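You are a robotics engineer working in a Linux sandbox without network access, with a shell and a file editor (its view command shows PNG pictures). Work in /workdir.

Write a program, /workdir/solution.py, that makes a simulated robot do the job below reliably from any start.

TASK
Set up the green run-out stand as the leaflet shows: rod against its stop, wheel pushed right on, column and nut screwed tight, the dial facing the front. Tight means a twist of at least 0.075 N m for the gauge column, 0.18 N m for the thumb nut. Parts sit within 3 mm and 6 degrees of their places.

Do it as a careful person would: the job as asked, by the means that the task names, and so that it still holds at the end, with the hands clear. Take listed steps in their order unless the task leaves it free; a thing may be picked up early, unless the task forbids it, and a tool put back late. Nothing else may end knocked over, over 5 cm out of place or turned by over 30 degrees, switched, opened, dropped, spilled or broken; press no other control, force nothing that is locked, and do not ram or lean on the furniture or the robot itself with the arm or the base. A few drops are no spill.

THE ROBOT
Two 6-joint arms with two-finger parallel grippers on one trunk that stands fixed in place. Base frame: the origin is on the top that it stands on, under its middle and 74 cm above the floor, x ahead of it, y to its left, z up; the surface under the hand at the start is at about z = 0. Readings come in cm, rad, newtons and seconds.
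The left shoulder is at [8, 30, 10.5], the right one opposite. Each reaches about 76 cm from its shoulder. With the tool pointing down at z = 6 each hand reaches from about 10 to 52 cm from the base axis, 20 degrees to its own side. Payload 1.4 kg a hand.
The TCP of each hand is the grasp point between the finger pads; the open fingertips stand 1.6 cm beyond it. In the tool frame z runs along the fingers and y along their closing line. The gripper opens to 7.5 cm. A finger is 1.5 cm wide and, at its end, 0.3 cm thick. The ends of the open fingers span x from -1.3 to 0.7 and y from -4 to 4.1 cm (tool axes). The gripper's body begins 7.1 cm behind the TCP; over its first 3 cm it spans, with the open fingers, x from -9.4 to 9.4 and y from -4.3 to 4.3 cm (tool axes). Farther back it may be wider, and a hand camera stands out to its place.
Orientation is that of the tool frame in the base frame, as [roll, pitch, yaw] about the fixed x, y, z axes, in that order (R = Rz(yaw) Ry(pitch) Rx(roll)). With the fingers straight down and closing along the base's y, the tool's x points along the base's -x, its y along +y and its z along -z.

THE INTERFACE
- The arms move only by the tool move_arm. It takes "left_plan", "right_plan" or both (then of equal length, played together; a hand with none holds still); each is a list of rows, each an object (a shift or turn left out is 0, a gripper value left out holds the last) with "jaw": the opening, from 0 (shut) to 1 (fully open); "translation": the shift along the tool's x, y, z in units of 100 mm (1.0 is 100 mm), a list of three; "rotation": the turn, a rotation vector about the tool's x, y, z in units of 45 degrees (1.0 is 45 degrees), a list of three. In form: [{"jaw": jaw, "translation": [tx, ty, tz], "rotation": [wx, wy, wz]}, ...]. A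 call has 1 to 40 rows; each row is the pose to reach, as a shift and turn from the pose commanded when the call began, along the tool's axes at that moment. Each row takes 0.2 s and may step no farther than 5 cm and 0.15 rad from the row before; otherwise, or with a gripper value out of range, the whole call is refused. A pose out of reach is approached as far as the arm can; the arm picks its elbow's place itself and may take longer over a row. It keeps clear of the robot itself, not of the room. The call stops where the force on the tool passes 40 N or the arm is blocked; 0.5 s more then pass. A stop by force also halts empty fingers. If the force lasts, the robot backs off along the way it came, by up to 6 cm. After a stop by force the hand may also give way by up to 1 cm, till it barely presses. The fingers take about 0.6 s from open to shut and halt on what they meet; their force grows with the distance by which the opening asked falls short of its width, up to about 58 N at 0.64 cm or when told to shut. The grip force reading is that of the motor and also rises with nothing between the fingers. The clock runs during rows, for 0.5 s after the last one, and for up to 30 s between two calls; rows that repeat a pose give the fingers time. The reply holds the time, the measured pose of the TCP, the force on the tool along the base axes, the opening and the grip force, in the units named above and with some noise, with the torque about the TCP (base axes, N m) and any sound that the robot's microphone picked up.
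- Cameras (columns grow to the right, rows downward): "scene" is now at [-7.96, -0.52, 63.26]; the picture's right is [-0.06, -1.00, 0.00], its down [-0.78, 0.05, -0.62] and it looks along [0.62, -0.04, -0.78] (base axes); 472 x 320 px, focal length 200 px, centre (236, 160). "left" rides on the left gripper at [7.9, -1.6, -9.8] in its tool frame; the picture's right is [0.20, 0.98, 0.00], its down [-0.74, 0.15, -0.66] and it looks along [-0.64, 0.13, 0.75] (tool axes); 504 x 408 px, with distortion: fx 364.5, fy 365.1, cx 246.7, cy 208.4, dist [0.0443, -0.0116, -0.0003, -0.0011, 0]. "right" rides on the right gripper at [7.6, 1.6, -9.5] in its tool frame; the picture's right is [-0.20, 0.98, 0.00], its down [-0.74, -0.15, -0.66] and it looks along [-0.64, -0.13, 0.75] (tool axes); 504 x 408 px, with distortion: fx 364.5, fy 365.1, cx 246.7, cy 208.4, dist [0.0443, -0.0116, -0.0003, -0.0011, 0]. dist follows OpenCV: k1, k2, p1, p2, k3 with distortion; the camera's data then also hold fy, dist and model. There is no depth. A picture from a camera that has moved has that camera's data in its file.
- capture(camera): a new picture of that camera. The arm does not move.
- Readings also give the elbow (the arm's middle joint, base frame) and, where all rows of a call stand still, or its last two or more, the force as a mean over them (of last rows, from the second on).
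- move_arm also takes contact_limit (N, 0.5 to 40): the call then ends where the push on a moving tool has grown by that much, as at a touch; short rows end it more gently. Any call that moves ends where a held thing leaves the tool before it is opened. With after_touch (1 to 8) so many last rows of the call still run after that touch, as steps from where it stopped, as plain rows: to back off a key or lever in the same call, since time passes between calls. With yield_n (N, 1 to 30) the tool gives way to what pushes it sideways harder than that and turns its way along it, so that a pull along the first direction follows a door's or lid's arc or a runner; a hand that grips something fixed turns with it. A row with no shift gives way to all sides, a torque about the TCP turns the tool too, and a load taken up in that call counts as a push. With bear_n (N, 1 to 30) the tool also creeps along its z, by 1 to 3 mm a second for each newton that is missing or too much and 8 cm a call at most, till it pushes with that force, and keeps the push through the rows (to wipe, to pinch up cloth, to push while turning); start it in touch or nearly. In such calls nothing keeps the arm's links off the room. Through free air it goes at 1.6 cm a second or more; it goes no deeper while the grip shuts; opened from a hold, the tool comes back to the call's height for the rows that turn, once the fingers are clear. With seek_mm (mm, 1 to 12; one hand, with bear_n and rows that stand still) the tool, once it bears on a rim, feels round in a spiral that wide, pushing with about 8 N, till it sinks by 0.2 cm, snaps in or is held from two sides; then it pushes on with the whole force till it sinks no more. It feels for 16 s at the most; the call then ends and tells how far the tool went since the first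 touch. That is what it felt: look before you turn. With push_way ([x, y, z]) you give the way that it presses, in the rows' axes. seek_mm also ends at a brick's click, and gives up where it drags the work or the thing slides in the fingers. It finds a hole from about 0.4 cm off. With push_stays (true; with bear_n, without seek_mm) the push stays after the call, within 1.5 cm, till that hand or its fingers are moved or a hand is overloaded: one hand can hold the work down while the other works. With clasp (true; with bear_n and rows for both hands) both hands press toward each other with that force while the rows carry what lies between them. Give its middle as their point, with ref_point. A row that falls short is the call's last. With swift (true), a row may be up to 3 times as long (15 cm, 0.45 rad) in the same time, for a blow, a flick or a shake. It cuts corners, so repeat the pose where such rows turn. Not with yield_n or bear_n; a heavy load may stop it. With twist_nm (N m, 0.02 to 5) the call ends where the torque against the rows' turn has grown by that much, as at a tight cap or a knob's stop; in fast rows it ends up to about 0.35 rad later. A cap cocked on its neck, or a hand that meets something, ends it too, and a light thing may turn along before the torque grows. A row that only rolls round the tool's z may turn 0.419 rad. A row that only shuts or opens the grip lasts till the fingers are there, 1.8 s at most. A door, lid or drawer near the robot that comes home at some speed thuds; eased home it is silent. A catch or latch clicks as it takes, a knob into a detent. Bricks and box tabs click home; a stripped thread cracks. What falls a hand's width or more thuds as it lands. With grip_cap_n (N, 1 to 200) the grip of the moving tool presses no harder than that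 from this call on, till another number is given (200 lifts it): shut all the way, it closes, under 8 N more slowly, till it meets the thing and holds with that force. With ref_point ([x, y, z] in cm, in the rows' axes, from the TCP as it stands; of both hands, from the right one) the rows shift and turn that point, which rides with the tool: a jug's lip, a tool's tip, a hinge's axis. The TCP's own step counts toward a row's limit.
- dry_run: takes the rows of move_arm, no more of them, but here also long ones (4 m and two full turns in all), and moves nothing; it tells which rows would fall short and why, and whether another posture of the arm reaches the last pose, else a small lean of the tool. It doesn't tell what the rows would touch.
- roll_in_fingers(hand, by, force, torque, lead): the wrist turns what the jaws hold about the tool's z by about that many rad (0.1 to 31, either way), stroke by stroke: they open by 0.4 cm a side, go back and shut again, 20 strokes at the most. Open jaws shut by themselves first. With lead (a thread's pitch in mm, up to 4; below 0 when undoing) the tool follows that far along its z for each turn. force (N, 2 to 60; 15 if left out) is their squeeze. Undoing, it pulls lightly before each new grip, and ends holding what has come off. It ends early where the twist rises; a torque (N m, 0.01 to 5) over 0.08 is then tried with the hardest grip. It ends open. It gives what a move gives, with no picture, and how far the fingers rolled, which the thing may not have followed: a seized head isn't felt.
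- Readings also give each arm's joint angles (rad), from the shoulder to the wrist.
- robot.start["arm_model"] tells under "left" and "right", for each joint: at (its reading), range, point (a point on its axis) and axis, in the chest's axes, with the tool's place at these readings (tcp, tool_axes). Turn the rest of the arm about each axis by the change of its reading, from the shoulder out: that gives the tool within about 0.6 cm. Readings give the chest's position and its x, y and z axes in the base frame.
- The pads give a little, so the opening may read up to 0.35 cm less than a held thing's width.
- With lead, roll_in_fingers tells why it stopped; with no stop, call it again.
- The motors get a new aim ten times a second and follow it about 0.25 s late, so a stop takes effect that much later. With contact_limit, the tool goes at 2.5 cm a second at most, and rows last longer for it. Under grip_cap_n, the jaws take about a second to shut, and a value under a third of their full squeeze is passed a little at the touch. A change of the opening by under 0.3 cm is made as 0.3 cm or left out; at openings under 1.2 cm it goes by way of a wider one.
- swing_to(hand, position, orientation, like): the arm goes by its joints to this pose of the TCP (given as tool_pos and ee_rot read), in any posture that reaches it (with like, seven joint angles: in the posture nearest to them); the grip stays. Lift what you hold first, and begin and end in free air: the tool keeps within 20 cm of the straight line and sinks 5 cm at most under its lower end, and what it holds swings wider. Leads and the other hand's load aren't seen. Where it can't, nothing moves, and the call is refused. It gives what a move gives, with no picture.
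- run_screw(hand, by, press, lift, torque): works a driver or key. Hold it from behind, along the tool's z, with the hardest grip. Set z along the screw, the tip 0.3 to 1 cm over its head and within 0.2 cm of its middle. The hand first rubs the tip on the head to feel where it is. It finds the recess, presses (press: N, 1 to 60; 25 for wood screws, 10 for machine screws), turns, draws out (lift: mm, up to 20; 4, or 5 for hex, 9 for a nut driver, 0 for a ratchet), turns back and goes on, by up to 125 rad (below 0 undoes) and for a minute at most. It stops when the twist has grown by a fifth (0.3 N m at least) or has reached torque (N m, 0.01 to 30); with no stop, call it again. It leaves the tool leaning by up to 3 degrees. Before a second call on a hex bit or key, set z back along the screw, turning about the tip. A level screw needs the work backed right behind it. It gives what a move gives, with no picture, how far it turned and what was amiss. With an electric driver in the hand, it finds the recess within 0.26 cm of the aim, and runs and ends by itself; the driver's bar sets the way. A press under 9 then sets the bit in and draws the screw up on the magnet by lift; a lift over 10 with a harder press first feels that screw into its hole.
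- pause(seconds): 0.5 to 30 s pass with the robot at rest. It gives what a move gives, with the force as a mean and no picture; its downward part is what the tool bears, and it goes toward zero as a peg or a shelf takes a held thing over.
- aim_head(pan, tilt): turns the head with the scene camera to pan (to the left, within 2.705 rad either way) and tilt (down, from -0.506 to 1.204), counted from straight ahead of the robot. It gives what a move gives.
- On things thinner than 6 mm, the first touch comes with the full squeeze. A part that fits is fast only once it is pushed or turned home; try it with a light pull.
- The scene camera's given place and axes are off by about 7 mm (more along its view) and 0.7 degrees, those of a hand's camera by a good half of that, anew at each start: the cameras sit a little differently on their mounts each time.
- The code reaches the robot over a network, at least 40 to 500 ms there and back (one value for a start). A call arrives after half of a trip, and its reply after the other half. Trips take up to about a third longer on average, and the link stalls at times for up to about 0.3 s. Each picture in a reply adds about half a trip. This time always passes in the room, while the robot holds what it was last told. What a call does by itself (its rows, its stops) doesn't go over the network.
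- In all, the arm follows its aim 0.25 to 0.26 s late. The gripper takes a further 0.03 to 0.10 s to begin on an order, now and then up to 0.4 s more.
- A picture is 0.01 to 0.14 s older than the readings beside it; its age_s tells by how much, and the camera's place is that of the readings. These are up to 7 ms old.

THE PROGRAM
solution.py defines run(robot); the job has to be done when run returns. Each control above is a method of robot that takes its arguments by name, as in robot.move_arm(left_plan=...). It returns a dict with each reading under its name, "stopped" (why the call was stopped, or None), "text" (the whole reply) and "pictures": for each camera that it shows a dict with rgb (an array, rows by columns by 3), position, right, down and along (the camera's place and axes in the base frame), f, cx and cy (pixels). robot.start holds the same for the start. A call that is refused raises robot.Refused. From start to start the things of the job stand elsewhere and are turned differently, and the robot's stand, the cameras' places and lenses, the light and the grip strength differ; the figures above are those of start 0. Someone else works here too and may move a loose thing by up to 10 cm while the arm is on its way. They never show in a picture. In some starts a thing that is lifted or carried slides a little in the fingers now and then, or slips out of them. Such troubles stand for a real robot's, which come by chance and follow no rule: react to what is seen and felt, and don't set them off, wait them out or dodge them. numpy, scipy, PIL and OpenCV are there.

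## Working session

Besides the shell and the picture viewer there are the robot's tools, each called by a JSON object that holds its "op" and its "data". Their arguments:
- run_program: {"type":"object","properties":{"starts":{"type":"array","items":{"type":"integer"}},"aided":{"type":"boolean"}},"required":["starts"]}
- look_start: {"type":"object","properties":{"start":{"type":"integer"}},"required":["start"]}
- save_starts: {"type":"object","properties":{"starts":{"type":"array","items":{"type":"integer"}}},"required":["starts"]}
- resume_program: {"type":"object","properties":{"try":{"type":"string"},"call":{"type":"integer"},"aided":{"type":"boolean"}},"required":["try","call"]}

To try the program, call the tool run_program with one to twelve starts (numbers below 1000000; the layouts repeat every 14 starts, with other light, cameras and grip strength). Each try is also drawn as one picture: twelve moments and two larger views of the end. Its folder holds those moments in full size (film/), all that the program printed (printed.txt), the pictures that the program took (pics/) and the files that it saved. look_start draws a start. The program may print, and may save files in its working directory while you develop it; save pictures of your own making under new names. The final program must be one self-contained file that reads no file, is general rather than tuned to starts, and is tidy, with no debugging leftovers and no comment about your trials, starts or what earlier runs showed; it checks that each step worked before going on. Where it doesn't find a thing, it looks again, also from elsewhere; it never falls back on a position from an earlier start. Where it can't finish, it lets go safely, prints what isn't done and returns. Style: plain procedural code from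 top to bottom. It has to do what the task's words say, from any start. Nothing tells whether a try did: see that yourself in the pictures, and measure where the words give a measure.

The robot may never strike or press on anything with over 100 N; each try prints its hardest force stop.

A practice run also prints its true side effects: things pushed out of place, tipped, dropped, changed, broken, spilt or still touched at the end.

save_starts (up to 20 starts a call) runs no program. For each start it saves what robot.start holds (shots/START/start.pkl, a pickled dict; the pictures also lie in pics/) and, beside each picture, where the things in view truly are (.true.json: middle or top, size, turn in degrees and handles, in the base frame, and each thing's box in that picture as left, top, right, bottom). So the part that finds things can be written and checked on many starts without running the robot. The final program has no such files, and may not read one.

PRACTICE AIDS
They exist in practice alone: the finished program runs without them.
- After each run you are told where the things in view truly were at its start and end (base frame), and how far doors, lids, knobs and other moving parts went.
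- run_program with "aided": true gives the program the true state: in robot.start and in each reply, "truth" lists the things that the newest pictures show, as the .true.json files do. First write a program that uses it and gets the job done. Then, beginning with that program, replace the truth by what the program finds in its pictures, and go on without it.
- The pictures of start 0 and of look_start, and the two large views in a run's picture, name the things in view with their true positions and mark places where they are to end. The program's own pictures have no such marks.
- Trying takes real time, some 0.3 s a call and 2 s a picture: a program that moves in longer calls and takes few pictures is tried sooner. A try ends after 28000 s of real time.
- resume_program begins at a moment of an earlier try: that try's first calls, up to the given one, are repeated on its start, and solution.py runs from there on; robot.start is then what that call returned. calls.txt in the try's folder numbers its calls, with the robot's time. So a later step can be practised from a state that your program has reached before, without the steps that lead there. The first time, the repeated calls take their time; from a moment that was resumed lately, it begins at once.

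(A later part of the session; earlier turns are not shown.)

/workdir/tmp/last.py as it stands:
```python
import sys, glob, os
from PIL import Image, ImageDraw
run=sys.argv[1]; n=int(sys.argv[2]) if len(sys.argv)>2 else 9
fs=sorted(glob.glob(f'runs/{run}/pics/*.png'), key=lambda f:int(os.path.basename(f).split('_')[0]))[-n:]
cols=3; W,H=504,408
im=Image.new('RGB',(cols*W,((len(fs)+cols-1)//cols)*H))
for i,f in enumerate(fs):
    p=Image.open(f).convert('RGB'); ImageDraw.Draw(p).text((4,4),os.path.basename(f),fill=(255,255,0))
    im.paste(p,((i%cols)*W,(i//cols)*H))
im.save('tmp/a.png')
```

```bash
cd /workdir; python tmp/last.py 062_start128 6; cp tmp/a.png tmp/end_128.png; python tmp/last.py 062_start131 9; cp tmp/a.png tmp/end_131.png; wc -l src/*.py; grep -n "no hand can get at" -r src; tail -40 runs/062_start131/calls.txt | cut -c1-200; cat build.py
```

```text
   176 src/s1_frames.py
   181 src/s2_shapes.py
   103 src/s3_parts.py
   188 src/s4_vision.py
   248 src/s5_motion.py
   220 src/s6_calibrate.py
   175 src/s7_find.py
   305 src/s8a_plan.py
   450 src/s8b_handle.py
   173 src/s9_main.py
  2219 total
src/s9_main.py:124:                raise Trouble(f"no hand can get at the {name}")
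206 508.3 s capture
207 511.2 s move_arm
208 511.3 s capture
209 518.2 s move_arm
210 518.3 s capture
211 520.8 s move_arm
212 520.9 s capture
213 526.3 s move_arm
214 526.4 s capture
215 529.1 s move_arm
216 529.2 s capture
217 534.7 s move_arm
218 534.8 s capture
219 539.4 s move_arm
220 539.5 s capture
221 546.2 s move_arm
222 546.4 s capture
223 549.0 s move_arm
224 549.2 s capture
225 555.1 s move_arm
226 555.4 s capture
227 558.9 s move_arm
228 559.0 s capture
229 566.9 s move_arm
230 567.0 s capture
231 570.1 s move_arm
232 570.2 s capture
233 576.9 s move_arm
234 577.0 s capture
235 579.6 s move_arm
236 579.7 s capture
237 584.7 s move_arm
238 584.8 s capture
239 588.0 s move_arm
240 588.1 s capture
241 593.3 s move_arm
242 593.4 s capture
243 596.2 s move_arm
244 596.3 s capture
245 602.0 s move_arm
import glob,sys,re
files=sorted(glob.glob('/workdir/src/s*.py'))
for a in sys.argv[1:]:
    if a.endswith('.py'): files.append(a)
src=''.join(open(f).read() for f in files)
if 'final' in sys.argv:
    src=''.join(l for l in src.splitlines(True) if not l.rstrip().endswith('#dev'))
    assert 'DEV' not in src
else:
    src=src.replace('import cv2\n','import sys; sys.path.insert(0,"/workdir/dev"); import devtools as DEV\nimport cv2\n',1)
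out='/workdir/lib.py' if 'lib' in sys.argv else '/workdir/solution.py'
open(out,'w').write(src); compile(src,'solution.py','exec'); print(len(src.splitlines()),'lines')
if 'lib' not in sys.argv and 'final' not in sys.argv: open('/workdir/lib.py','w').write(src)
```

View /workdir/tmp/end_128.png

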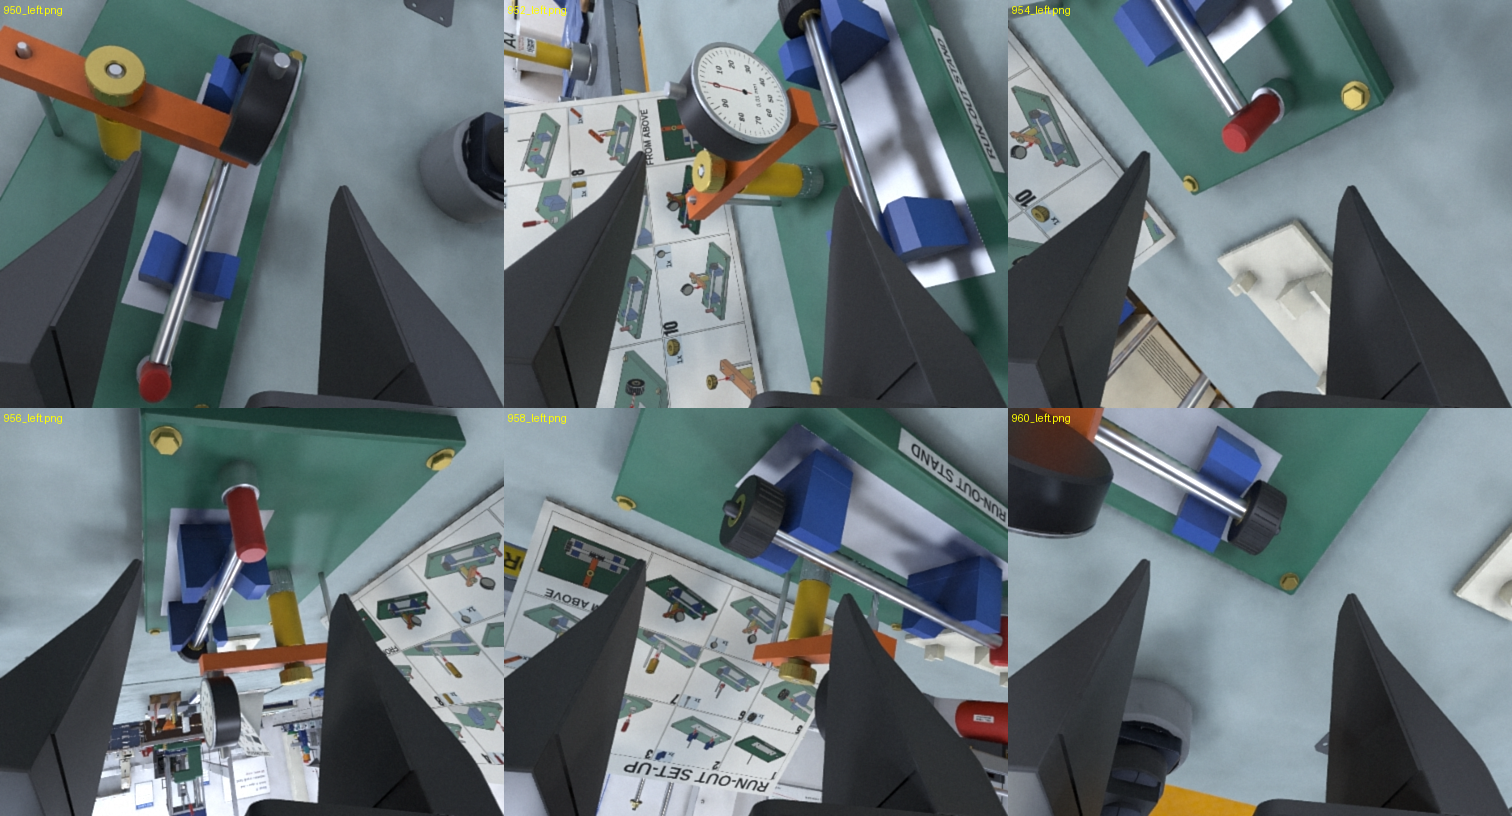

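View /workdir/tmp/end_131.png

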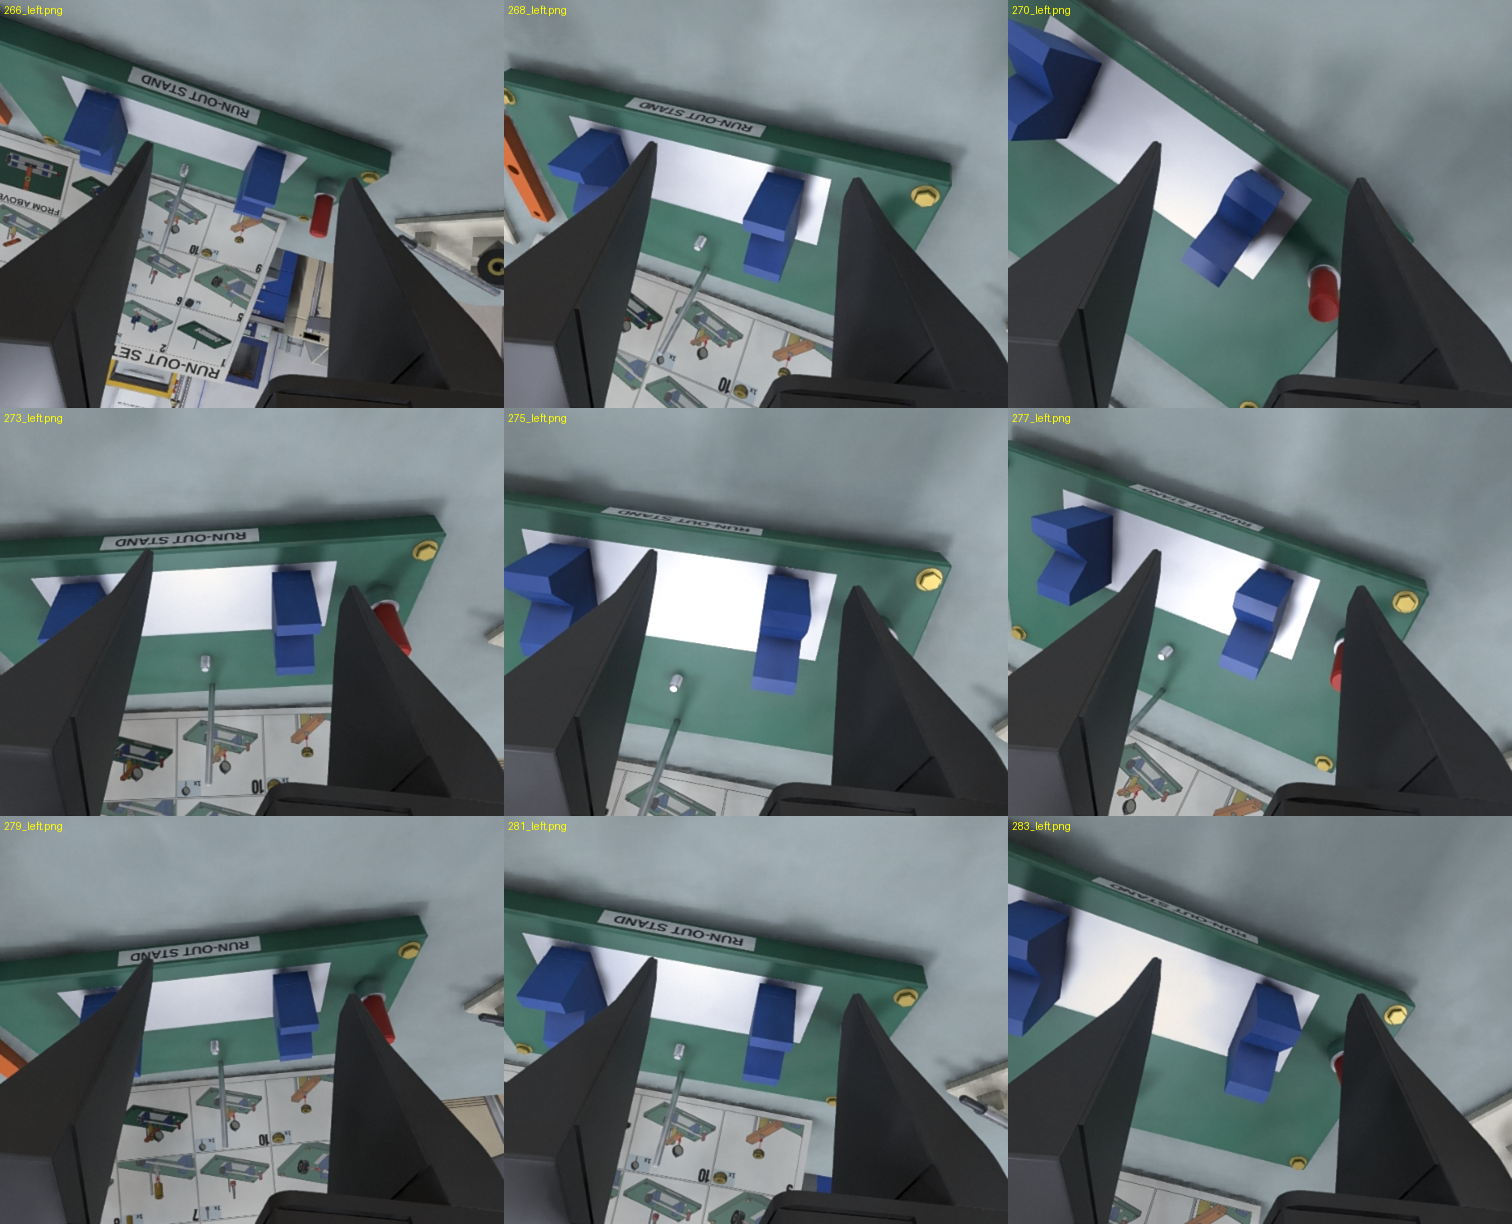

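```bash
cd /workdir; cat src/s9_main.py; cat src/s7_find.py
```

```text
# ---------------------------------------------------------------- the job

PATIENCE = 5000  # seconds after which no more moves are begun


def survey():
    """Calibrate the arms and find everything on the table."""
    shots = find_stand()
    for hand in SIDE:
        learn_arm(hand, shots)
        sweep(hand, shots, table_points(), 10)
        park(hand)
    for attempt in range(2):
        for name in FIXTURES + ("vee", "second vee", "stop", "wheel", "rod", "sleeve", "nut", "dial", "arm", "column"):
            if name not in WHERE:
                score, pose = detect(name, shots)
                DEV.say("found", name, score, pose is not None and untwist(pose))  #dev
                if score > 0.55 * KIND[name]["sure"]:
                    WHERE[name] = pose
        if "leaflet" in WHERE:
            WHERE.pop("unknown", None)
        if attempt or all(name in WHERE for name in FIXTURES + tuple(PART)):
            break
        more = []
        for hand in SIDE:
            sweep(hand, more, table_points(), 10)
            park(hand)
        shots += more
    DEV.keep("survey", shots=shots)  #dev


def loose(but):
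    return [name for name in PART if name in WHERE and name not in DONE and name != but]


def touches(name, poses, other, margin):
    """Whether a part at any of some poses comes within a margin of another thing."""
    return gaps(solids(KIND[other]["form"], WHERE[other]), apply(poses, KIND[name]["hull"]), 0).min() < margin


def lying_on(name):
    """The loose parts that a part would run into if it were lifted."""
    lifted = at(0, 0, np.linspace(1, LIFT[2], 6)) @ WHERE[name]
    return [other for other in loose(name) if touches(name, lifted, other, 0)
            and marks(other)[:, 2].mean() > marks(name)[:, 2].mean()]


def in_the_way(name):
    """The loose parts that lie on the stand, or where a part has to pass to its seat."""
    goal, way = goal_of(name)
    passing = at(*np.outer(np.linspace(0, PART[name]["depth"] + 2, 5), way).T) @ goal
    return [other for other in loose(name) if touches(name, passing, other, 1)
            or (touches(other, WHERE[other], "stand", 0.3) and marks(other)[:, 2].mean() > PLATE)]


def shut_in(name):
    """Whether a loose part can be taken now, but not once the parts before it are in place."""
    now, order = dict(WHERE), list(PART)
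    for earlier in order[:order.index(name)]:
        WHERE[earlier] = goal_of(earlier)[0]
    later = min(pick_options(hand, name, order[order.index(name):])[0].min() for hand in SIDE)
    WHERE.clear()
    WHERE.update(now)
    return later == np.inf and min(pick_options(hand, name, order)[0].min() for hand in SIDE) < np.inf


def in_place(name):
    """Whether a part was last seen in its place; the wheel's is on a rod that is against the stop."""
    goal = PART["rod"]["seat"] @ PART[name]["seat"] if name == "wheel" else goal_of(name)[0]
    shift, angle = misfit(name, WHERE[name], goal)
    DEV.say("in place?", name, shift, angle)  #dev
    play = 1.2 if name == "stop" else 1  # the rod leans it over in its socket
    return shift < 0.24 * play and angle < 0.08 * play and (name in TIGHT or not PART[name]["screwed"])


def check_stop():
    """See that the stop has withstood the pushes on the rod; else put it back, and the rod if that was in place."""
    look("stop")
    if not in_place("stop"):
        print("The stop has left its socket.")
        again = ["stop"] + ["rod"] * ("rod" in DONE)
        DONE[:] = [name for name in DONE if name not in again]
        for name in again:
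            move(name)


def install(hand, name):
    """Put a held part in its place, screw or turn it as need be and let go of it."""
    insert(hand, name)
    if PART[name]["screwed"]:
        screw(hand, name)
    if name == "dial":
        swivel(hand)
    release(hand)
    if name in ("rod", "wheel"):
        check_stop()


def move(name, aside=False, waiting=()):
    """Bring a part to its place, or just aside, after whatever hinders that; the waiting parts stay."""
    DONE[:] = [other for other in DONE if other != name]
    for _ in range(5 if aside else 12):
        if LINK["time"] > PATIENCE:
            break
        try:
            look(name)
            if not aside and in_place(name):
                DONE.append(name)
                return
            hindering = [] if engaged(name) else lying_on(name) + ([] if aside else in_the_way(name))
            sliding = aside and name == "rod" and engaged(name)
            step = plan(name, aside and not sliding)
            DEV.say("plan", name, aside, hindering, step["cost"], step["hand"], untwist(step["tool"]), step["place"] is not None and untwist(step["place"]))  #dev
            if step["cost"] == np.inf and not hindering:
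                hindering = [other for other in loose(name) if touches(name, WHERE[name], other, 2.9)
                             and plan(name, aside, (other,))["cost"] < np.inf]
            hindering = [other for other in hindering if other not in waiting]
            if hindering:
                move(hindering[0], True, (name, *waiting))
                continue
            if step["cost"] == np.inf:
                raise Trouble(f"no hand can get at the {name}")
            pick(name, step)
            if step["place"] is not None:
                put_down(step["hand"], name, step["place"])
            elif sliding:
                draw_back(step["hand"])
            else:
                install(step["hand"], name)
            if aside:
                return
        except Trouble as trouble:
            print(f"Trying again: {trouble}.")
            DEV.say("trouble", trouble)  #dev
            for hand in SIDE:
                let_go(hand)
    raise Trouble(f"the {name} could not be moved where it should go")


def assemble():
    for name in PART:
        if name in WHERE and name not in DONE and shut_in(name):
            try:
                move(name, True)
            except Trouble as trouble:
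                print(f"Going on, though {trouble}.")
    for name in PART:
        if name not in DONE:
            move(name)
            for arm in ARM.values():
                arm["failed"] = []
            DEV.keep(name)  #dev
    check_stop()
    move("wheel")


def run(robot):
    robot = DEV.start(robot, globals())  #dev
    begin(robot)
    try:
        survey()
        assemble()
        print("The stand is set up.")
    except Trouble as trouble:
        print(f"Stopped, as {trouble}. Not done: {', '.join(name for name in PART if name not in DONE)}.")
    for hand in SIDE:
        try:
            let_go(hand)
            park(hand)
        except Trouble as trouble:
            print(f"The {hand} arm stays where it is, as {trouble}.")
# ---------------------------------------------------------------- finding things

def uncovered(shot, without, border):
    """A small image that is 1 where a shot looks at the table past the robot and all known things but some."""
    height, width = shot["rgb"].shape[:2]
    v, u = grid(np.arange(3, height, 6), np.arange(3, width, 6)).T
    ways = np.c_[(u - shot["cx"]) / shot["f"], (v - shot["cy"]) / shot["fy"], 1 + 0 * u] @ shot["camera"][:3, :3].T
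    eye = shot["camera"][:3, 3]
    free = ~hidden(screens(shot, without), eye, eye + ways * (eye[2] / np.maximum(-ways[:, 2:], 0.2)))
    return cv2.erode(free.reshape(-1, len(range(3, width, 6))).astype(np.float32), np.ones((2 * border + 1,) * 2))


def candidates(name, shots, near, reach, on_plate):
    """The likeliest places, within reach of a place, of a thing's middle: where all views show its colour.

    A thing without a colour of its own is looked for either on the bare table or on the stand's plate.
    """
    thing = KIND[name]
    xs, ys = (np.arange(max(centre - reach, -limit), min(centre + reach, limit), 0.6)
              for centre, limit in zip(near, (42, 60)))
    heights = np.unique([round(apply(rest, thing["middle"])[2] + base) for rest in thing["rests"] for base in (0, 2)])
    points = grid(heights, xs, ys)[:, [1, 2, 0]].reshape(-1, len(ys), 3).astype(np.float32)
    colourless = thing["colour"] == "clutter"
    supports = () if thing["colour"] in ("clutter", "pale", "green") else ("stand", "cradle", "board", "arm")
    supports += ("stand",) * on_plate
    votes, voters = np.zeros((2,) + points.shape[:2], np.float32)
    for shot in shots:
        local = apply(inv(shot["camera"]).astype(np.float32), points)
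        pixels = project(shot, local)
        bare = sample(uncovered(shot, ("unknown", name, *supports), 2 if colourless else 1), (pixels - 3) / 6)
        weight = bare * framed(shot, local) * np.minimum(35 / length(local), 1) ** 3
        votes += weight * sample(coloured(shot, thing["colour"]), pixels)
        voters += weight
    size = {"cradle": 4, "board": 4, "dial": 2, "wheel": 2}.get(name, 1)
    covered = cv2.GaussianBlur(1.0 * (voters > 0), (0, 0), 8 * size) + 0.01
    surround = cv2.GaussianBlur(votes / (voters + 0.01), (0, 0), 8 * size) / covered
    heat = votes / (voters + 0.4) * (gaps(furniture((name, "unknown")), points, 0) > (1 if colourless else -0.3))
    if on_plate:
        heat *= gaps(STAND_OUTLINE, points * (1, 1, 0) + Z, 0) < 1
    heat = (cv2.GaussianBlur(heat, (0, 0), size) * (1 - 1.8 * surround)).reshape(len(heights), -1)
    points = points.reshape(len(heights), -1, 3)[heat.argmax(0), np.arange(heat.shape[1])]
    heat = heat.max(0)
    DEV.S["heat"] = heat.reshape(len(xs), -1), voters[:len(xs)]  #dev
    while heat.max() > 0.08:
        best = points[heat.argmax()]
        DEV.say("  candidate", name, best, heat.max())  #dev
        yield best
        heat = heat * (length((points - best)[:, :2]) > 6 * thing["step"])


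def best_views(name, shots, points, most):
    """The few shots that show some points best and from different sides, each with the solids in its way."""
    offers = []
    for shot in shots:
        way = shot["camera"][:3, 3] - points.mean(0)
        if framed(shot, apply(inv(shot["camera"]), points)).mean() > 0.3 and length(way) < 70:
            bodies = screens(shot, (name, "unknown"))
            offers.append([in_sight(shot, points, bodies).mean() ** 2 / (length(way) + 10), unit(way), shot, bodies])
    views = []
    while offers and len(views) < most:
        offers.sort(key=lambda offer: offer[0])
        worth, way, shot, bodies = offers.pop()
        if worth < 0.001:
            break
        views.append((shot, bodies))
        for offer in offers:
            offer[0] *= min(0.5 + length(offer[1] - way), 1)
    return views


def match(name, views, poses, blur):
    """How well a thing's edges match some views, at each of many poses close to the first."""
    form = KIND[name]["form"]
    scores, counts = zip(*[agreement(shot, form, inv(shot["camera"]) @ poses, bodies, blur) for shot, bodies in views])
    return np.dot(counts, scores) / (sum(counts) + 0.15 * len(form["points"]))


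def likeness(name, views, pose, summed=False):
    """How well a thing at a pose explains some views by its edges and colours: on average, or summed over the edges."""
    thing, scores, counts, matches = KIND[name], [], [], []
    for shot, bodies in views:
        local = inv(shot["camera"]) @ pose
        score, count = agreement(shot, thing["form"], at(*grid([0, -0.07, 0.07], [0, -0.07, 0.07]).T) @ local, bodies)
        scores.append(score.max())
        counts.append(count)
        for colour, points, way in thing["skin"]:
            seen = in_sight(shot, apply(pose, points), bodies) & ((inv(local)[:3, 3] - points) @ way >= 0)
            matches += list(sample(coloured(shot, colour), project(shot, apply(local, points))[None])[0, seen])
    edge = np.dot(scores, counts)
    edge = edge - 0.15 * sum(counts) if summed else edge / (sum(counts) + 0.15 * len(thing["form"]["points"]))
    blocks = [solids(VEE["form"], WHERE[other]) for other in DONE if KIND[other] is VEE and other != name]
    hull = apply(pose, thing["hull"])
    inside = -gaps(join(solids(STAND_OUTLINE), *blocks), hull, 0).min()
    edge *= 1 - np.clip(-0.6 - hull[:, 2].min(), 0, 2) / 4 - np.clip(inside - 0.3, 0, 0.5)
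    return edge * min(1, 0.2 + (np.mean(matches) if matches else 0.8))


def refine(name, views, pose, spread=0.4, level=False):
    """Fit a resting thing's pose to some views: first by trying many small moves, then on the nearest edges.

    With level, its height and its lean stay as they are.
    """
    thing = KIND[name]
    give = np.array([1, thing["wobble"], thing["wobble"]]) * (1e-4 if level else 1)
    points = apply(pose, thing["hull"])
    centre = at(*points.mean(0))
    along = np.linalg.svd(points[:, :2] - centre[:2, 3], full_matrices=False)[2][0]
    radius = length(points[:, :2] - centre[:2, 3]).max()
    for size, blur in ((spread, 2), (0.2, 1), (0.08, 1)):
        steps = RANDOM.normal(0, size, (500, 6)) * (1, 1, *give * (0.3, 1, 1), min(1 / radius, 0.3))
        steps[:250] *= 0.2
        steps[:250, :2] += np.outer(RANDOM.uniform(-1, 1, 250), along) * size * radius * (not level)
        steps[0] = 0
        poses = centre @ twist(steps) @ inv(centre) @ pose
        pose = poses[(match(name, views, poses, blur) - (0.15 if level else 0.01) * length(steps[:, :3])).argmax()]

    def moved(x):
        return centre @ twist(x) @ inv(centre) @ pose

    terms = [(shot, thing["form"], lambda x, seen=inv(shot["camera"]): seen @ moved(x), bodies)
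             for shot, bodies in views]
    shift = 0.04 if level else 0.3
    reaches = (5, 3, 2) if thing["wobble"] > 0.1 else (3, 2)
    return moved(fit(terms, [shift, shift, *give * (0.2, 1, 1), 0.1], reaches)[0])


def guesses(name, views, place):
    """The poses of a thing with its middle near a place whose edges match best, lying in any of its ways."""
    thing, found = KIND[name], []
    step = thing["step"]
    beside = gaps(furniture((name, "unknown")), place[None] * (1, 1, 0) + Z, 0)[0] < 2
    raised = name == "dial" or (beside and name not in FIXTURES)
    cells = step * np.array([0, -1, 1, -2, 2, -3, 3, -4, 4])
    shifts = at(*grid(cells, cells, [2.2, 1.1, 0] if raised else [0]).T)
    for rest in thing["rests"]:
        rest = at(*-apply(rest, thing["middle"])[:2]) @ rest
        yaws = around(int(2 * np.pi * np.percentile(length(apply(rest, thing["hull"])[:, :2]), 70) / (1.6 * step)))
        if length(apply(rest, thing["hull"]).std(0)[:2] @ [[1], [-1]]) < 0.03 and abs(rest[2, 2]) > 0.99:
            yaws = yaws[:1]
        for yaw in yaws[np.cos(yaws) > (0.9 if name == "leaflet" else -2)]:
            poses = shifts @ at(*place[:2]) @ turn(Z, yaw) @ rest
            scores = match(name, views, poses, round(5 * step))
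            found.append((scores.max(), poses[scores.argmax()]))
    return [pose for _, pose in sorted(found, key=lambda each: -each[0])[:4]]


def identify(name, shots, poses, spread=0.4):
    """The best fit of a thing from some rough poses, and its likeness."""
    thing = KIND[name]
    views = best_views(name, shots, apply(poses[0], thing["hull"][::len(thing["hull"]) // 40 + 1]), 5)
    if not views:
        return 0, poses[0]
    poses = [refine(name, views, pose, spread) for pose in poses]
    pose = max(poses, key=lambda pose: likeness(name, views, pose))
    for _ in range(2 if len(thing["twins"]) else 0):
        twins = sorted(pose @ np.array(thing["twins"]), key=lambda twin: -likeness(name, views, twin, True))[:2]
        rivals = [pose] + [refine(name, views, twin) for twin in twins]
        pose = max(rivals, key=lambda pose: likeness(name, views, pose, True))
    return likeness(name, views, pose), pose


def detect(name, shots, near=(0, 0), reach=100, most=8):
    """The best match of a thing in some shots, and its likeness."""
    holder, seats = HOMES.get(name, (None, None))
    best = identify(name, shots, WHERE[holder] @ seats) if holder in WHERE else (0, None)
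    for on_plate in (False, True) if name == "column" and "wheel" in DONE else (False,):
        for _, place in zip(range(most), candidates(name, shots, near, reach, on_plate)):
            if best[0] > KIND[name]["sure"]:
                return best
            views = best_views(name, shots, place + 1.5 * BALL_SIDES * (1, 1, 0.3) + 0.5 * Z, 4)
            if views:
                found = identify(name, shots, guesses(name, views, place))
                DEV.say("   match", found[0], untwist(found[1]))  #dev
                best = max(best, found, key=lambda each: each[0])
    return best
```

```bash
cd /workdir; cat src/s3_parts.py; cat src/s4_vision.py; ls dev tmp/*.py | head -100; ls runs/062_start131/pics | grep png | tr '\n' ' '
```

```text
# ---------------------------------------------------------------- the things

PLATE = 2.2
DOWEL = [(0.29, PLATE), (0.29, PLATE + 0.8), (0.17, PLATE + 0.92)]
BOLT_HEAD = np.r_[circle(0.6, PLATE, 6), circle(0.6, 2.8, 6)]
STAND_OUTLINE = join(slab(4, 9, 16.5, PLATE, 0.2),
                     *[line((3.4 * a, 10 * b, PLATE), (3.4 * b, -10 * a, PLATE), 0.4)
                       for a in (1, -1) for b in (1, -1)])
STAND = join(STAND_OUTLINE,
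             *[lathe(DOWEL, at(x, y), (1,)) for x in (-1.7, 1.7) for y in (-7, 7)],
             lathe([(1.02, PLATE), (1.02, PLATE + 1.53)], at(0, 13.35), (0,)),
             lathe([(0.36, PLATE), (0.36, PLATE + 1.12), (0.26, PLATE + 1.22)], at(7, 0), (1,)),
             lathe([(0.29, PLATE), (0.29, PLATE + 8.9), (0.17, PLATE + 9.1)], at(11.6, 0), (1,)),
             *[join(ring(0.73, 2.25, at(x, y)), shape(hulls=[BOLT_HEAD], pose=at(x, y)))
               for x in (-3.9, 11.9) for y in (-15.4, 15.4)])
MAST = lathe([(5.8, 0), (5.8, 5), (4.2, 9), (4.2, 60)])
ARM_PLATE = join(box(-4, 4, -10.5, 10.5, 0, 0.3), box(-3, 3, -3, 3, 0, 6))
FEET = join(*[box(-4, 4, -10.5, 10.5, 0, 6, foot(hand)) for hand in SIDE])  # as the robot's own guard takes them
BEHIND_STAND = box(16, 45, -45, 45, 0, 28)  # kept clear until the leaflet has been found
UPRIGHT = turn(X, np.pi / 2)  # stands a drawing in x and y up into x and z
FLIP = turn(X, np.pi)


def vee(half, top, mouth, apex, thick, pose=SAME, bottom=0.0):
    corners = [(half, bottom), (half, top), (mouth, top), (0, apex), (-mouth, top), (-half, top), (-half, bottom)]
    return prism(corners, -thick / 2, thick / 2, pose @ UPRIGHT, pieces=([0, 1, 2, 3, 6], [0, 3, 4, 5, 6]))


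def frame_lines(y0, y1, v0, v1):
    """A rectangle on the leaflet's sloping face."""
    corners = apply(turn(Y, 0.524), [(0, y0, v0), (0, y1, v0), (0, y1, v1), (0, y0, v1)])
    return join(*[line(corners[i - 1], corners[i], 0.8) for i in range(4)])


def kind(form, colour, middle, skin, rests, step=0.3, twins=(), wobble=0.03, sure=0.5):
    """What is known of a kind of thing.

    Its colour is strongest at middle. The skin lists a colour, points that have it and the way they face.
    Rests are the ways it can lie, step is how finely it is searched for, twins are poses that look alike,
    wobble is how far it may lean, and sure is the likeness that leaves no doubt.
    """
    points = np.concatenate([edges(form, 100 * eye)[0] for eye in np.eye(3) + 0.01])
    hull = points[np.unique((points / 0.5).round(), axis=0, return_index=True)[1]]
    rests = [at(0, 0, -apply(rest, points)[:, 2].min()) @ rest for rest in rests]
    return {"form": form, "hull": hull, "colour": colour, "middle": np.array(middle, float), "skin": skin,
            "rests": rests, "step": step, "twins": twins, "wobble": wobble, "sure": sure}


FACE = turn(Y, -np.pi / 2)  # from the dial's frame to one whose z leaves its face
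PLUNGER = [(0.15, -7.45), (0.15, -5.9), (0.39, -5.7), (0.39, -3.2), (0.7, -3.2), (0.7, -2.55)]
VEE = kind(vee(2.8, 4.6, 1.8, 2.8, 2.6), "blue", (0, 0, 2),
           [("blue", grid([-2, -1, 1, 2], [-0.7, 0.7], [0.8, 2.4]), 0 * Z)],
           [SAME, UPRIGHT, turn(Y, np.pi / 2), FLIP], twins=[at(0, 0, 4.6) @ FLIP])
KIND = {
    "stand": {"form": STAND},
    "unknown": {"form": BEHIND_STAND},
    "leaflet": kind(join(shape(hulls=[[(x, y, z) for x, z in ((0.2, 0), (15.4, 26.3), (19.3, 0)) for y in (-21, 21)]]),
                         frame_lines(-21, 21, 0.3, 30.3), frame_lines(-19.7, -10.5, 2.2, 7.2),
                         frame_lines(-10.1, 10.1, 1.05, 27.3), frame_lines(-20.2, 20.2, 9.75, 18.55)),
                    "green", (2.35, -15.1, 4.07),
                    [("green", apply(turn(Y, 0.524), grid([0], [-11.5, -13, -17, -18.5], [5.5, 6.5])), 0 * Z)],
                    [SAME], step=0.6, wobble=0.005),
    "cradle": kind(join(slab(0, 6, 10, 1, 0.2), vee(2.4, 3.3, 1.9, 1.4, 2.4, at(-3.2, -4), 1),
                        *[vee(1.03, 3.15, 0.85, 2.3, 1.2, at(3.5, y), 1) for y in (-7, 7)]),
                   "pale", (0, 0, 1), [("pale", grid([-4, 0], [0, 4, 8], [1]), 0 * Z)], [SAME], step=0.7,
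                   twins=[turn(Z, np.pi)], wobble=0.005, sure=0.32),
    "board": kind(join(slab(0, 6.5, 4, 1, 0.2), lathe([(1.05, 1), (1.05, 2.6)], at(-4, 0)), ring(0.6, 2.6, at(-4, 0)),
                       lathe([(0.95, 1), (0.95, 5.6)], at(3.5, 0)), ring(0.45, 5.6, at(3.5, 0))),
                  "pale", (0, 0, 1), [("pale", grid([-5, 0, 5], [-2.7, 2.7], [1]), 0 * Z)], [SAME], step=0.5,
                  twins=[turn(Z, np.pi)], wobble=0.005),
    "vee": VEE,
    "second vee": VEE,
    "stop": kind(lathe([(0.49, 0), (0.49, 1.5), (0.79, 1.5), (0.79, 4.9), (0.63, 5.1)]), "red", (0, 0, 3.3),
                 [("red", grid([0], [0], [2, 2.6, 3.2, 3.8, 4.4]), 0 * Z)], [SAME, FLIP, UPRIGHT]),
    "rod": kind(lathe([(0.6, 0), (0.6, 21.5), (0.4, 21.5), (0.4, 23.8), (0.2, 24)], smooth=(3,)), "black", (0, 0, 22.8),
                [("black", grid([0], [0], [22, 22.5, 23, 23.5]), 0 * Z)],
                [UPRIGHT], step=0.4, twins=[at(0, 0, 24) @ FLIP], wobble=0.005),
    "wheel": kind(join(lathe([(2, -0.9), (2, 0.9)]), *[ring(radius, z) for radius in (0.52, 0.9) for z in (-0.9, 0.9)]),
                  "black", (0, 0, 0), [("black", circle(1.5, 0, 10), 0 * Z)], [UPRIGHT, SAME]),
    "column": kind(join(lathe([(1.3, 0), (1.3, 2.18), (0.6, 2.18), (0.6, 8.2), (0.38, 8.33), (0.38, 10.2)]),
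                        ring(0.4, 0)),
                   "clutter", (0, 0, 1.5), [], [SAME, turn(X, 1.685)], step=0.35, sure=0.42),
    "sleeve": kind(join(lathe([(1.28, 0), (1.28, 5)]), ring(0.63, 0), ring(0.63, 5)), "yellow", (0, 0, 2.5),
                   [("yellow", np.r_[circle(0.9, 1, 5), circle(0.9, 4, 5)], 0 * Z)], [SAME, UPRIGHT]),
    "arm": kind(join(box(-8.1, 6, -1.1, 1.1, 0, 1.4, step=0.45),
                     *[ring(radius, z, at(x, 0)) for z in (0, 1.4)
                       for x, radius in ((-7, 0.42), (0, 0.63), (4.6, 0.34))]),
                "orange", (-1.05, 0, 0.7), [("orange", grid([-7.8, -5, -3, 2, 3.5, 5.5], [-0.6, 0.6], [0.7]), 0 * Z)],
                [SAME, UPRIGHT], step=0.4, twins=[at(-2.1, 0) @ turn(Z, np.pi)], wobble=0.012),
    "nut": kind(join(lathe([(0.87, 0), (0.87, 0.53), (1.39, 0.53), (1.39, 1.57)]), ring(0.48, 0), ring(0.48, 1.57)),
                "yellow", (0, 0, 1.05), [("yellow", circle(0.95, 1.05, 8), 0 * Z)], [SAME, FLIP, UPRIGHT],
                twins=[at(0, 0, 1.57) @ FLIP]),
    "dial": kind(join(lathe([(2.43, -1), (2.6, -0.83), (2.6, 0.88)], FACE), ring(2.66, 1.02, FACE),
                      lathe([(0.28, 2.6), (0.28, 3.4)], smooth=(0,)), lathe(PLUNGER, smooth=(0, 1))),
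                 "black", (0, 0, 0), [(colour, apply(FACE, circle(1.5, z, 8)), -z * X)
                                      for colour, z in (("black", -1), ("plain", -1), ("printed", 1))],
                 [FACE, inv(FACE), turn(X, 1.23), turn(X, -1.23)],
                 twins=np.r_[turn(X, around(48)), turn(X, around(48)) @ turn(Z, np.pi)], wobble=0.3),
}
FIXTURES = ("leaflet", "cradle", "board")
# Where a part is looked for first: a holder, and poses on that.
HOMES = {"rod": ("cradle", [at(3.5, 12, 3.2) @ UPRIGHT]), "wheel": ("cradle", [at(-3.2, -4, 4.2) @ UPRIGHT])}
WHERE = {}  # the last known pose of every thing
# ---------------------------------------------------------------- pictures

RECENT = []  # the few shots whose filtered images are kept


def table_colour(shots):
    """The colour that the table has in some shots of one camera, which show more of it than of anything else."""
    pixels = 1.0 + np.concatenate([cv2.blur(shot["rgb"], (5, 5))[:260:5, ::5].reshape(-1, 3) for shot in shots])
    light = pixels[pixels[:, 1] > 0.6 * np.percentile(pixels[:, 1], 85)]
    greyness = light.min(1) / light.max(1)
    return np.median(light[greyness >= min(np.median(greyness), 0.68)], 0).astype(np.float32)


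def filtered(shot, key):
    """A shot's colour gradients in units of its grain, its hsv against the table, or its blurred edge directions."""
    images = shot["images"]
    if not images:
        RECENT.append(images)
        if len(RECENT) > 7:
            RECENT.pop(0).clear()
    if key not in images:
        if key == "gradient":
            smooth = cv2.GaussianBlur(shot["rgb"].astype(np.float32), (0, 0), 0.7)
            gx, gy = cv2.Scharr(smooth, -1, 1, 0, scale=1 / 32), cv2.Scharr(smooth, -1, 0, 1, scale=1 / 32)
            grain = max(float(np.median(length(gx[::4, ::4]))), 0.6)
            images[key] = gx / grain, gy / grain
        elif key == "hsv":
            smooth = cv2.GaussianBlur(shot["rgb"] / ARM[shot["hand"]]["table"], (0, 0), 0.9)
            images[key] = cv2.split(cv2.cvtColor(smooth, cv2.COLOR_RGB2HSV))
        elif key == 0:
            gx, gy = filtered(shot, "gradient")
            xx, yy, xy = (np.einsum("ijk,ijk->ij", a, b) for a, b in ((gx, gx), (gy, gy), (gx, gy)))
            images[key] = np.dstack([xx - yy, 2 * xy]) / (xx + yy + 16)[..., None]
        else:
            images[key] = cv2.GaussianBlur(filtered(shot, 0), (0, 0), key)
    return images[key]


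HUES = {"green": (130, 180, 0.15), "blue": (208, 250, 0.42), "red": (335, 9, 0.47), "orange": (9, 30, 0.47),
        "yellow": (30, 58, 0.38), "pale": (0, 60, 0.09)}  # from, to, least saturation


def coloured(shot, colour):
    """An image that is 1 where the shot has that colour."""
    kept = shot.setdefault("colours", {})
    if colour not in kept:
        hue, saturation, value = filtered(shot, "hsv")
        table = value[:260][((saturation < 0.08) & (abs(value - 1) < 0.3))[:260]]
        value = value / np.median(np.r_[table, np.ones(2000)])
        masks = {name: ((hue - low) % 360 < (high - low) % 360) & (saturation > least) & (value > 0.12)
                 for name, (low, high, least) in HUES.items()}
        masks["green"] &= value > 0.25
        masks["pale"] &= (value > 0.85) & (saturation < 0.27)
        masks["black"] = (value < np.where(masks["green"], 0.3, 0.55)) & (saturation < 0.4)
        masks["printed"] = value + 0.6 * cv2.GaussianBlur(length(filtered(shot, 0)), (0, 0), 2.5) > 1.13
        masks["plain"] = ~masks["printed"]
        strong = filtered(shot, 0) * (length(filtered(shot, 0)) > 0.45)[..., None]
        aligned = length(cv2.GaussianBlur(strong, (0, 0), 6))
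        masks["clutter"] = cv2.GaussianBlur(length(strong), (0, 0), 6) - aligned > 0.08
        kept.update({name: np.packbits(mask, 1) for name, mask in masks.items()})
    return np.unpackbits(kept[colour], 1).astype(np.float32)


def project(shot, points):
    """Pixels of points given in the camera's frame."""
    depth = np.maximum(points[..., 2], 0.5)
    x, y = points[..., 0] / depth, points[..., 1] / depth
    k1, k2, p1, p2 = map(float, shot["dist"][:4])
    r2 = np.minimum(x * x + y * y, 2)
    radial = 1 + r2 * (k1 + k2 * r2)
    return np.stack([shot["f"] * (x * radial + 2 * p1 * x * y + p2 * (r2 + 2 * x * x)) + shot["cx"],
                     shot["fy"] * (y * radial + p1 * (r2 + 2 * y * y) + 2 * p2 * x * y) + shot["cy"]], -1)


def framed(shot, points):
    """Whether points given in the camera's frame fall inside the picture."""
    pixels = project(shot, points)
    return (points[..., 2] > 2) & (pixels > 3).all(-1) & (pixels < np.array(shot["rgb"].shape[1::-1]) - 4).all(-1)


def sample(image, pixels):
    pixels = pixels.astype(np.float32)
    return cv2.remap(image, pixels[..., 0], pixels[..., 1], cv2.INTER_LINEAR, borderMode=cv2.BORDER_REPLICATE)


def furniture(without=()):
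    """The solids of everything known but the arms."""
    feet = [ARM[hand]["base"] for hand in SIDE]
    middle = (feet[0] @ at(-6, -30) + feet[1] @ at(-6, 30)) / 2
    return join(solids(MAST, at(*middle[:2, 3])), *[solids(ARM_PLATE, pose) for pose in feet],
                *[solids(KIND[name]["form"], pose) for name, pose in WHERE.items() if name not in without])


def screens(shot, without=()):
    """The solids that may hide things in a shot."""
    bodies = [furniture(without)]
    for hand, (q, opening) in shot["arms"].items():
        centres, radii = arm_balls(hand, q)
        pose = tool_at(hand, q)
        if hand == shot["hand"]:
            exact = shot["camera"] @ inv(ARM[hand]["mount"])
            centres, radii = apply(exact @ inv(pose), centres[:-CAMERA_BALLS]), radii[:-CAMERA_BALLS]
            pose = exact
        bodies += [ball_solids(centres, radii), finger_solids(pose, opening)]
    return join(*bodies)


def in_sight(shot, points, bodies):
    """Whether a shot shows these points of the room."""
    seen = framed(shot, apply(inv(shot["camera"]), points))
    seen[seen] = ~hidden(bodies, shot["camera"][:3, 3], points[seen])
    return seen


def outline(shot, form, pose, bodies=None):
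    """The edge points that show of a shape at a pose in the camera's frame, their pixels and normals."""
    eye = inv(pose)[:3, 3]
    points, directions = edges(form, eye)
    local = apply(pose, points)
    pixels = project(shot, local)
    along = project(shot, apply(pose, points + 0.01 * directions)) - pixels
    seen = framed(shot, local) & (length(along) > 0.002 * shot["f"] / np.maximum(local[:, 2], 1))
    ways = form["points"] - eye
    seen[:len(ways)] &= (ways * form["faces"][:, :3]).sum(1) * (ways * form["faces"][:, 3:]).sum(1) <= 0
    seen[seen] = ~hidden(form, eye, points[seen])
    if bodies is not None:
        seen[seen] = ~hidden(bodies, shot["camera"][:3, 3], apply(shot["camera"], local[seen]))
    return points[seen], pixels[seen], unit(along[seen])[:, ::-1] * (-1, 1)


def nearest_edges(shot, pixels, normals, reach):
    """How far along its normal the likeliest edge lies from each pixel, and how strong it is."""
    steps = np.arange(-reach - 1, reach + 1.1, 0.5)
    across = pixels[:, None] + steps[:, None] * normals[:, None]
    along = (normals[:, ::-1] * (1, -1))[:, None]
    gx, gy = (sum(sample(image, across + k * along) for k in (-1.5, 0, 1.5)) / 3
              for image in filtered(shot, "gradient"))
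    nx, ny = normals[:, None, :1], normals[:, None, 1:]
    power = np.maximum(length(gx * nx + gy * ny) - length(gx * ny - gy * nx), 0)
    inner = power[:, 1:-1]
    score = ((inner >= power[:, :-2]) & (inner > power[:, 2:]) & (inner > 2)) * np.sqrt(inner)
    score = score * np.exp(-(steps[1:-1] / reach) ** 2)
    row, best = np.arange(len(pixels)), score.argmax(1)
    before, peak, after = (power[row, best + k] for k in range(3))
    offset = steps[best + 1] + 0.25 * (before - after) / np.minimum(before - 2 * peak + after, -1e-6)
    return offset, np.where(score[row, best] > 0, peak, 0)


def fit(terms, spread, reaches, x=None):
    """Adjust x, expected within spread of zero, till shapes lie on the edges of shots.

    A term is (shot, shape, function from x to the shape's pose in the camera, solids in the way).
    Gives x, its information matrix and, for each term, the edge points that fit and that should show.
    """
    prior = np.diag(1 / np.square(spread))
    x = np.zeros(len(prior)) if x is None else x
    for reach in reaches:
        rows, misses, trust, counts = [np.zeros((0, len(x)))], [[]], [[]], []
        for shot, form, place, bodies in terms:
            points, pixels, normals = outline(shot, form, place(x), bodies)
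            counts.append(len(points))
            if len(points):
                offset, strength = nearest_edges(shot, pixels, normals, reach)
                moved = project(shot, apply(np.array([place(x + step) for step in 1e-4 * np.eye(len(x))]), points))
                rows.append(((moved - pixels) * normals).sum(2).T / 1e-4)
                misses.append(np.where(strength > 0, -offset, 99))
                trust.append(np.minimum(strength / 8, 1))
        rows, misses, trust = (np.concatenate(each) for each in (rows, misses, trust))
        step = 0 * x
        for share in (2, 3, 4, 4, 5):
            weight = trust / (1 + ((misses + rows @ step) / max(reach / share, 0.5)) ** 2) ** 2 / max(reach / 3, 1) ** 2
            information = rows.T @ (rows * weight[:, None])
            step = -np.linalg.solve(information + prior, rows.T @ (weight * misses) + prior @ x)
        x = x + step
    good = [each.sum() for each in np.split(np.abs(misses + rows @ step) < 1, np.cumsum(counts)[:-1])]
    return x, information, np.array(good), np.array(counts)


def agreement(shot, form, poses, bodies=None, blur=0):
    """How well a shape's edges match a shot at each of many poses in the camera's frame, all close to the first."""
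    points, _, normals = outline(shot, form, poses[0], bodies)
    count = len(points)
    if count < 8:
        return np.zeros(len(poses)), 0
    points, normals = points[::count // 110 + 1], normals[::count // 110 + 1]
    found = sample(filtered(shot, blur), project(shot, apply(poses.astype(np.float32), points.astype(np.float32))))
    wanted = np.c_[normals[:, 0] ** 2 - normals[:, 1] ** 2, 2 * normals[:, 0] * normals[:, 1]]
    return found.reshape(len(poses), -1) @ wanted.ravel().astype(np.float32) / len(points), count
tmp/cl.py
tmp/crop.py
tmp/dv.py
tmp/e1.py
tmp/e2.py
tmp/e3.py
tmp/e4.py
tmp/e5.py
tmp/eq.py
tmp/exp1.py
tmp/exp2.py
tmp/exp3.py
tmp/final_9of10.py
tmp/final_a.py
tmp/final_v2.py
tmp/final_v3.py
tmp/fing.py
tmp/fing2.py
tmp/fix1.py
tmp/fix2.py
tmp/fix3.py
tmp/fo.py
tmp/last.py
tmp/leaf.py
tmp/mm.py
tmp/mont.py
tmp/nr.py
tmp/ov.py
tmp/p.py
tmp/r105.py
tmp/r114.py
tmp/r114b.py
tmp/r114c.py
tmp/r115.py
tmp/r115b.py
tmp/r115c.py
tmp/r115d.py
tmp/r115e.py
tmp/r115f.py
tmp/sh.py
tmp/sheet.py
tmp/sm.py
tmp/sub.py
tmp/t.py
tmp/t1.py
tmp/t2.py
tmp/t30.py
tmp/t30b.py
tmp/t31.py

dev:
__pycache__
ba.py
col.py
col2.py
col3.py
data.py
det.py
devtools.py
dials.py
dialv.py
err3.py
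err4.py
err5.py
errmodel.py
errmodel2.py
errs.py
fin.py
fingba.py
fk1.py
fk2.py
fk3.py
fk4.py
fv.py
guard.py
guard2.py
harness.py
kin.py
main_close.py
main_k.py
main_k2.py
main_r.py
main_s.py
main_u.py
main_x1.py
main_x2.py
main_x3.py
main_x4.py
main_x5.py
main_x6.py
main_x7.py
main_x8.py
main_x9.py
mc.py
mc2.py
mc3.py
ms.py
ms2.py
msv.py
mv.py
000_left.png 000_right.png 000_scene.png 007_left.png 009_left.png 012_left.png 016_right.png 018_right.png 020_right.png 025_left.png 029_left.png 032_left.png 034_left.png 037_left.png 039_left.png 043_left.png 045_left.png 048_left.png 050_left.png 053_left.png 056_left.png 059_left.png 061_left.png 064_left.png 066_left.png 069_left.png 072_left.png 074_left.png 078_right.png 082_right.png 085_right.png 087_right.png 090_right.png 092_right.png 094_right.png 097_right.png 099_right.png 101_right.png 104_right.png 106_right.png 109_right.png 111_right.png 113_right.png 116_right.png 120_left.png 122_left.png 124_left.png 132_left.png 133_right.png 152_left.png 154_left.png 156_left.png 159_left.png 161_left.png 171_left.png 172_right.png 188_left.png 190_left.png 194_right.png 196_right.png 198_right.png 211_right.png 212_left.png 229_left.png 232_left.png 234_left.png 236_left.png 238_left.png 240_left.png 242_left.png 244_left.png 247_left.png 249_left.png 251_left.png 253_left.png 255_left.png 257_left.png 260_left.png 262_left.png 264_left.png 266_left.png 268_left.png 270_left.png 273_left.png 275_left.png 277_left.png 279_left.png 281_left.png 283_left.png 
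```

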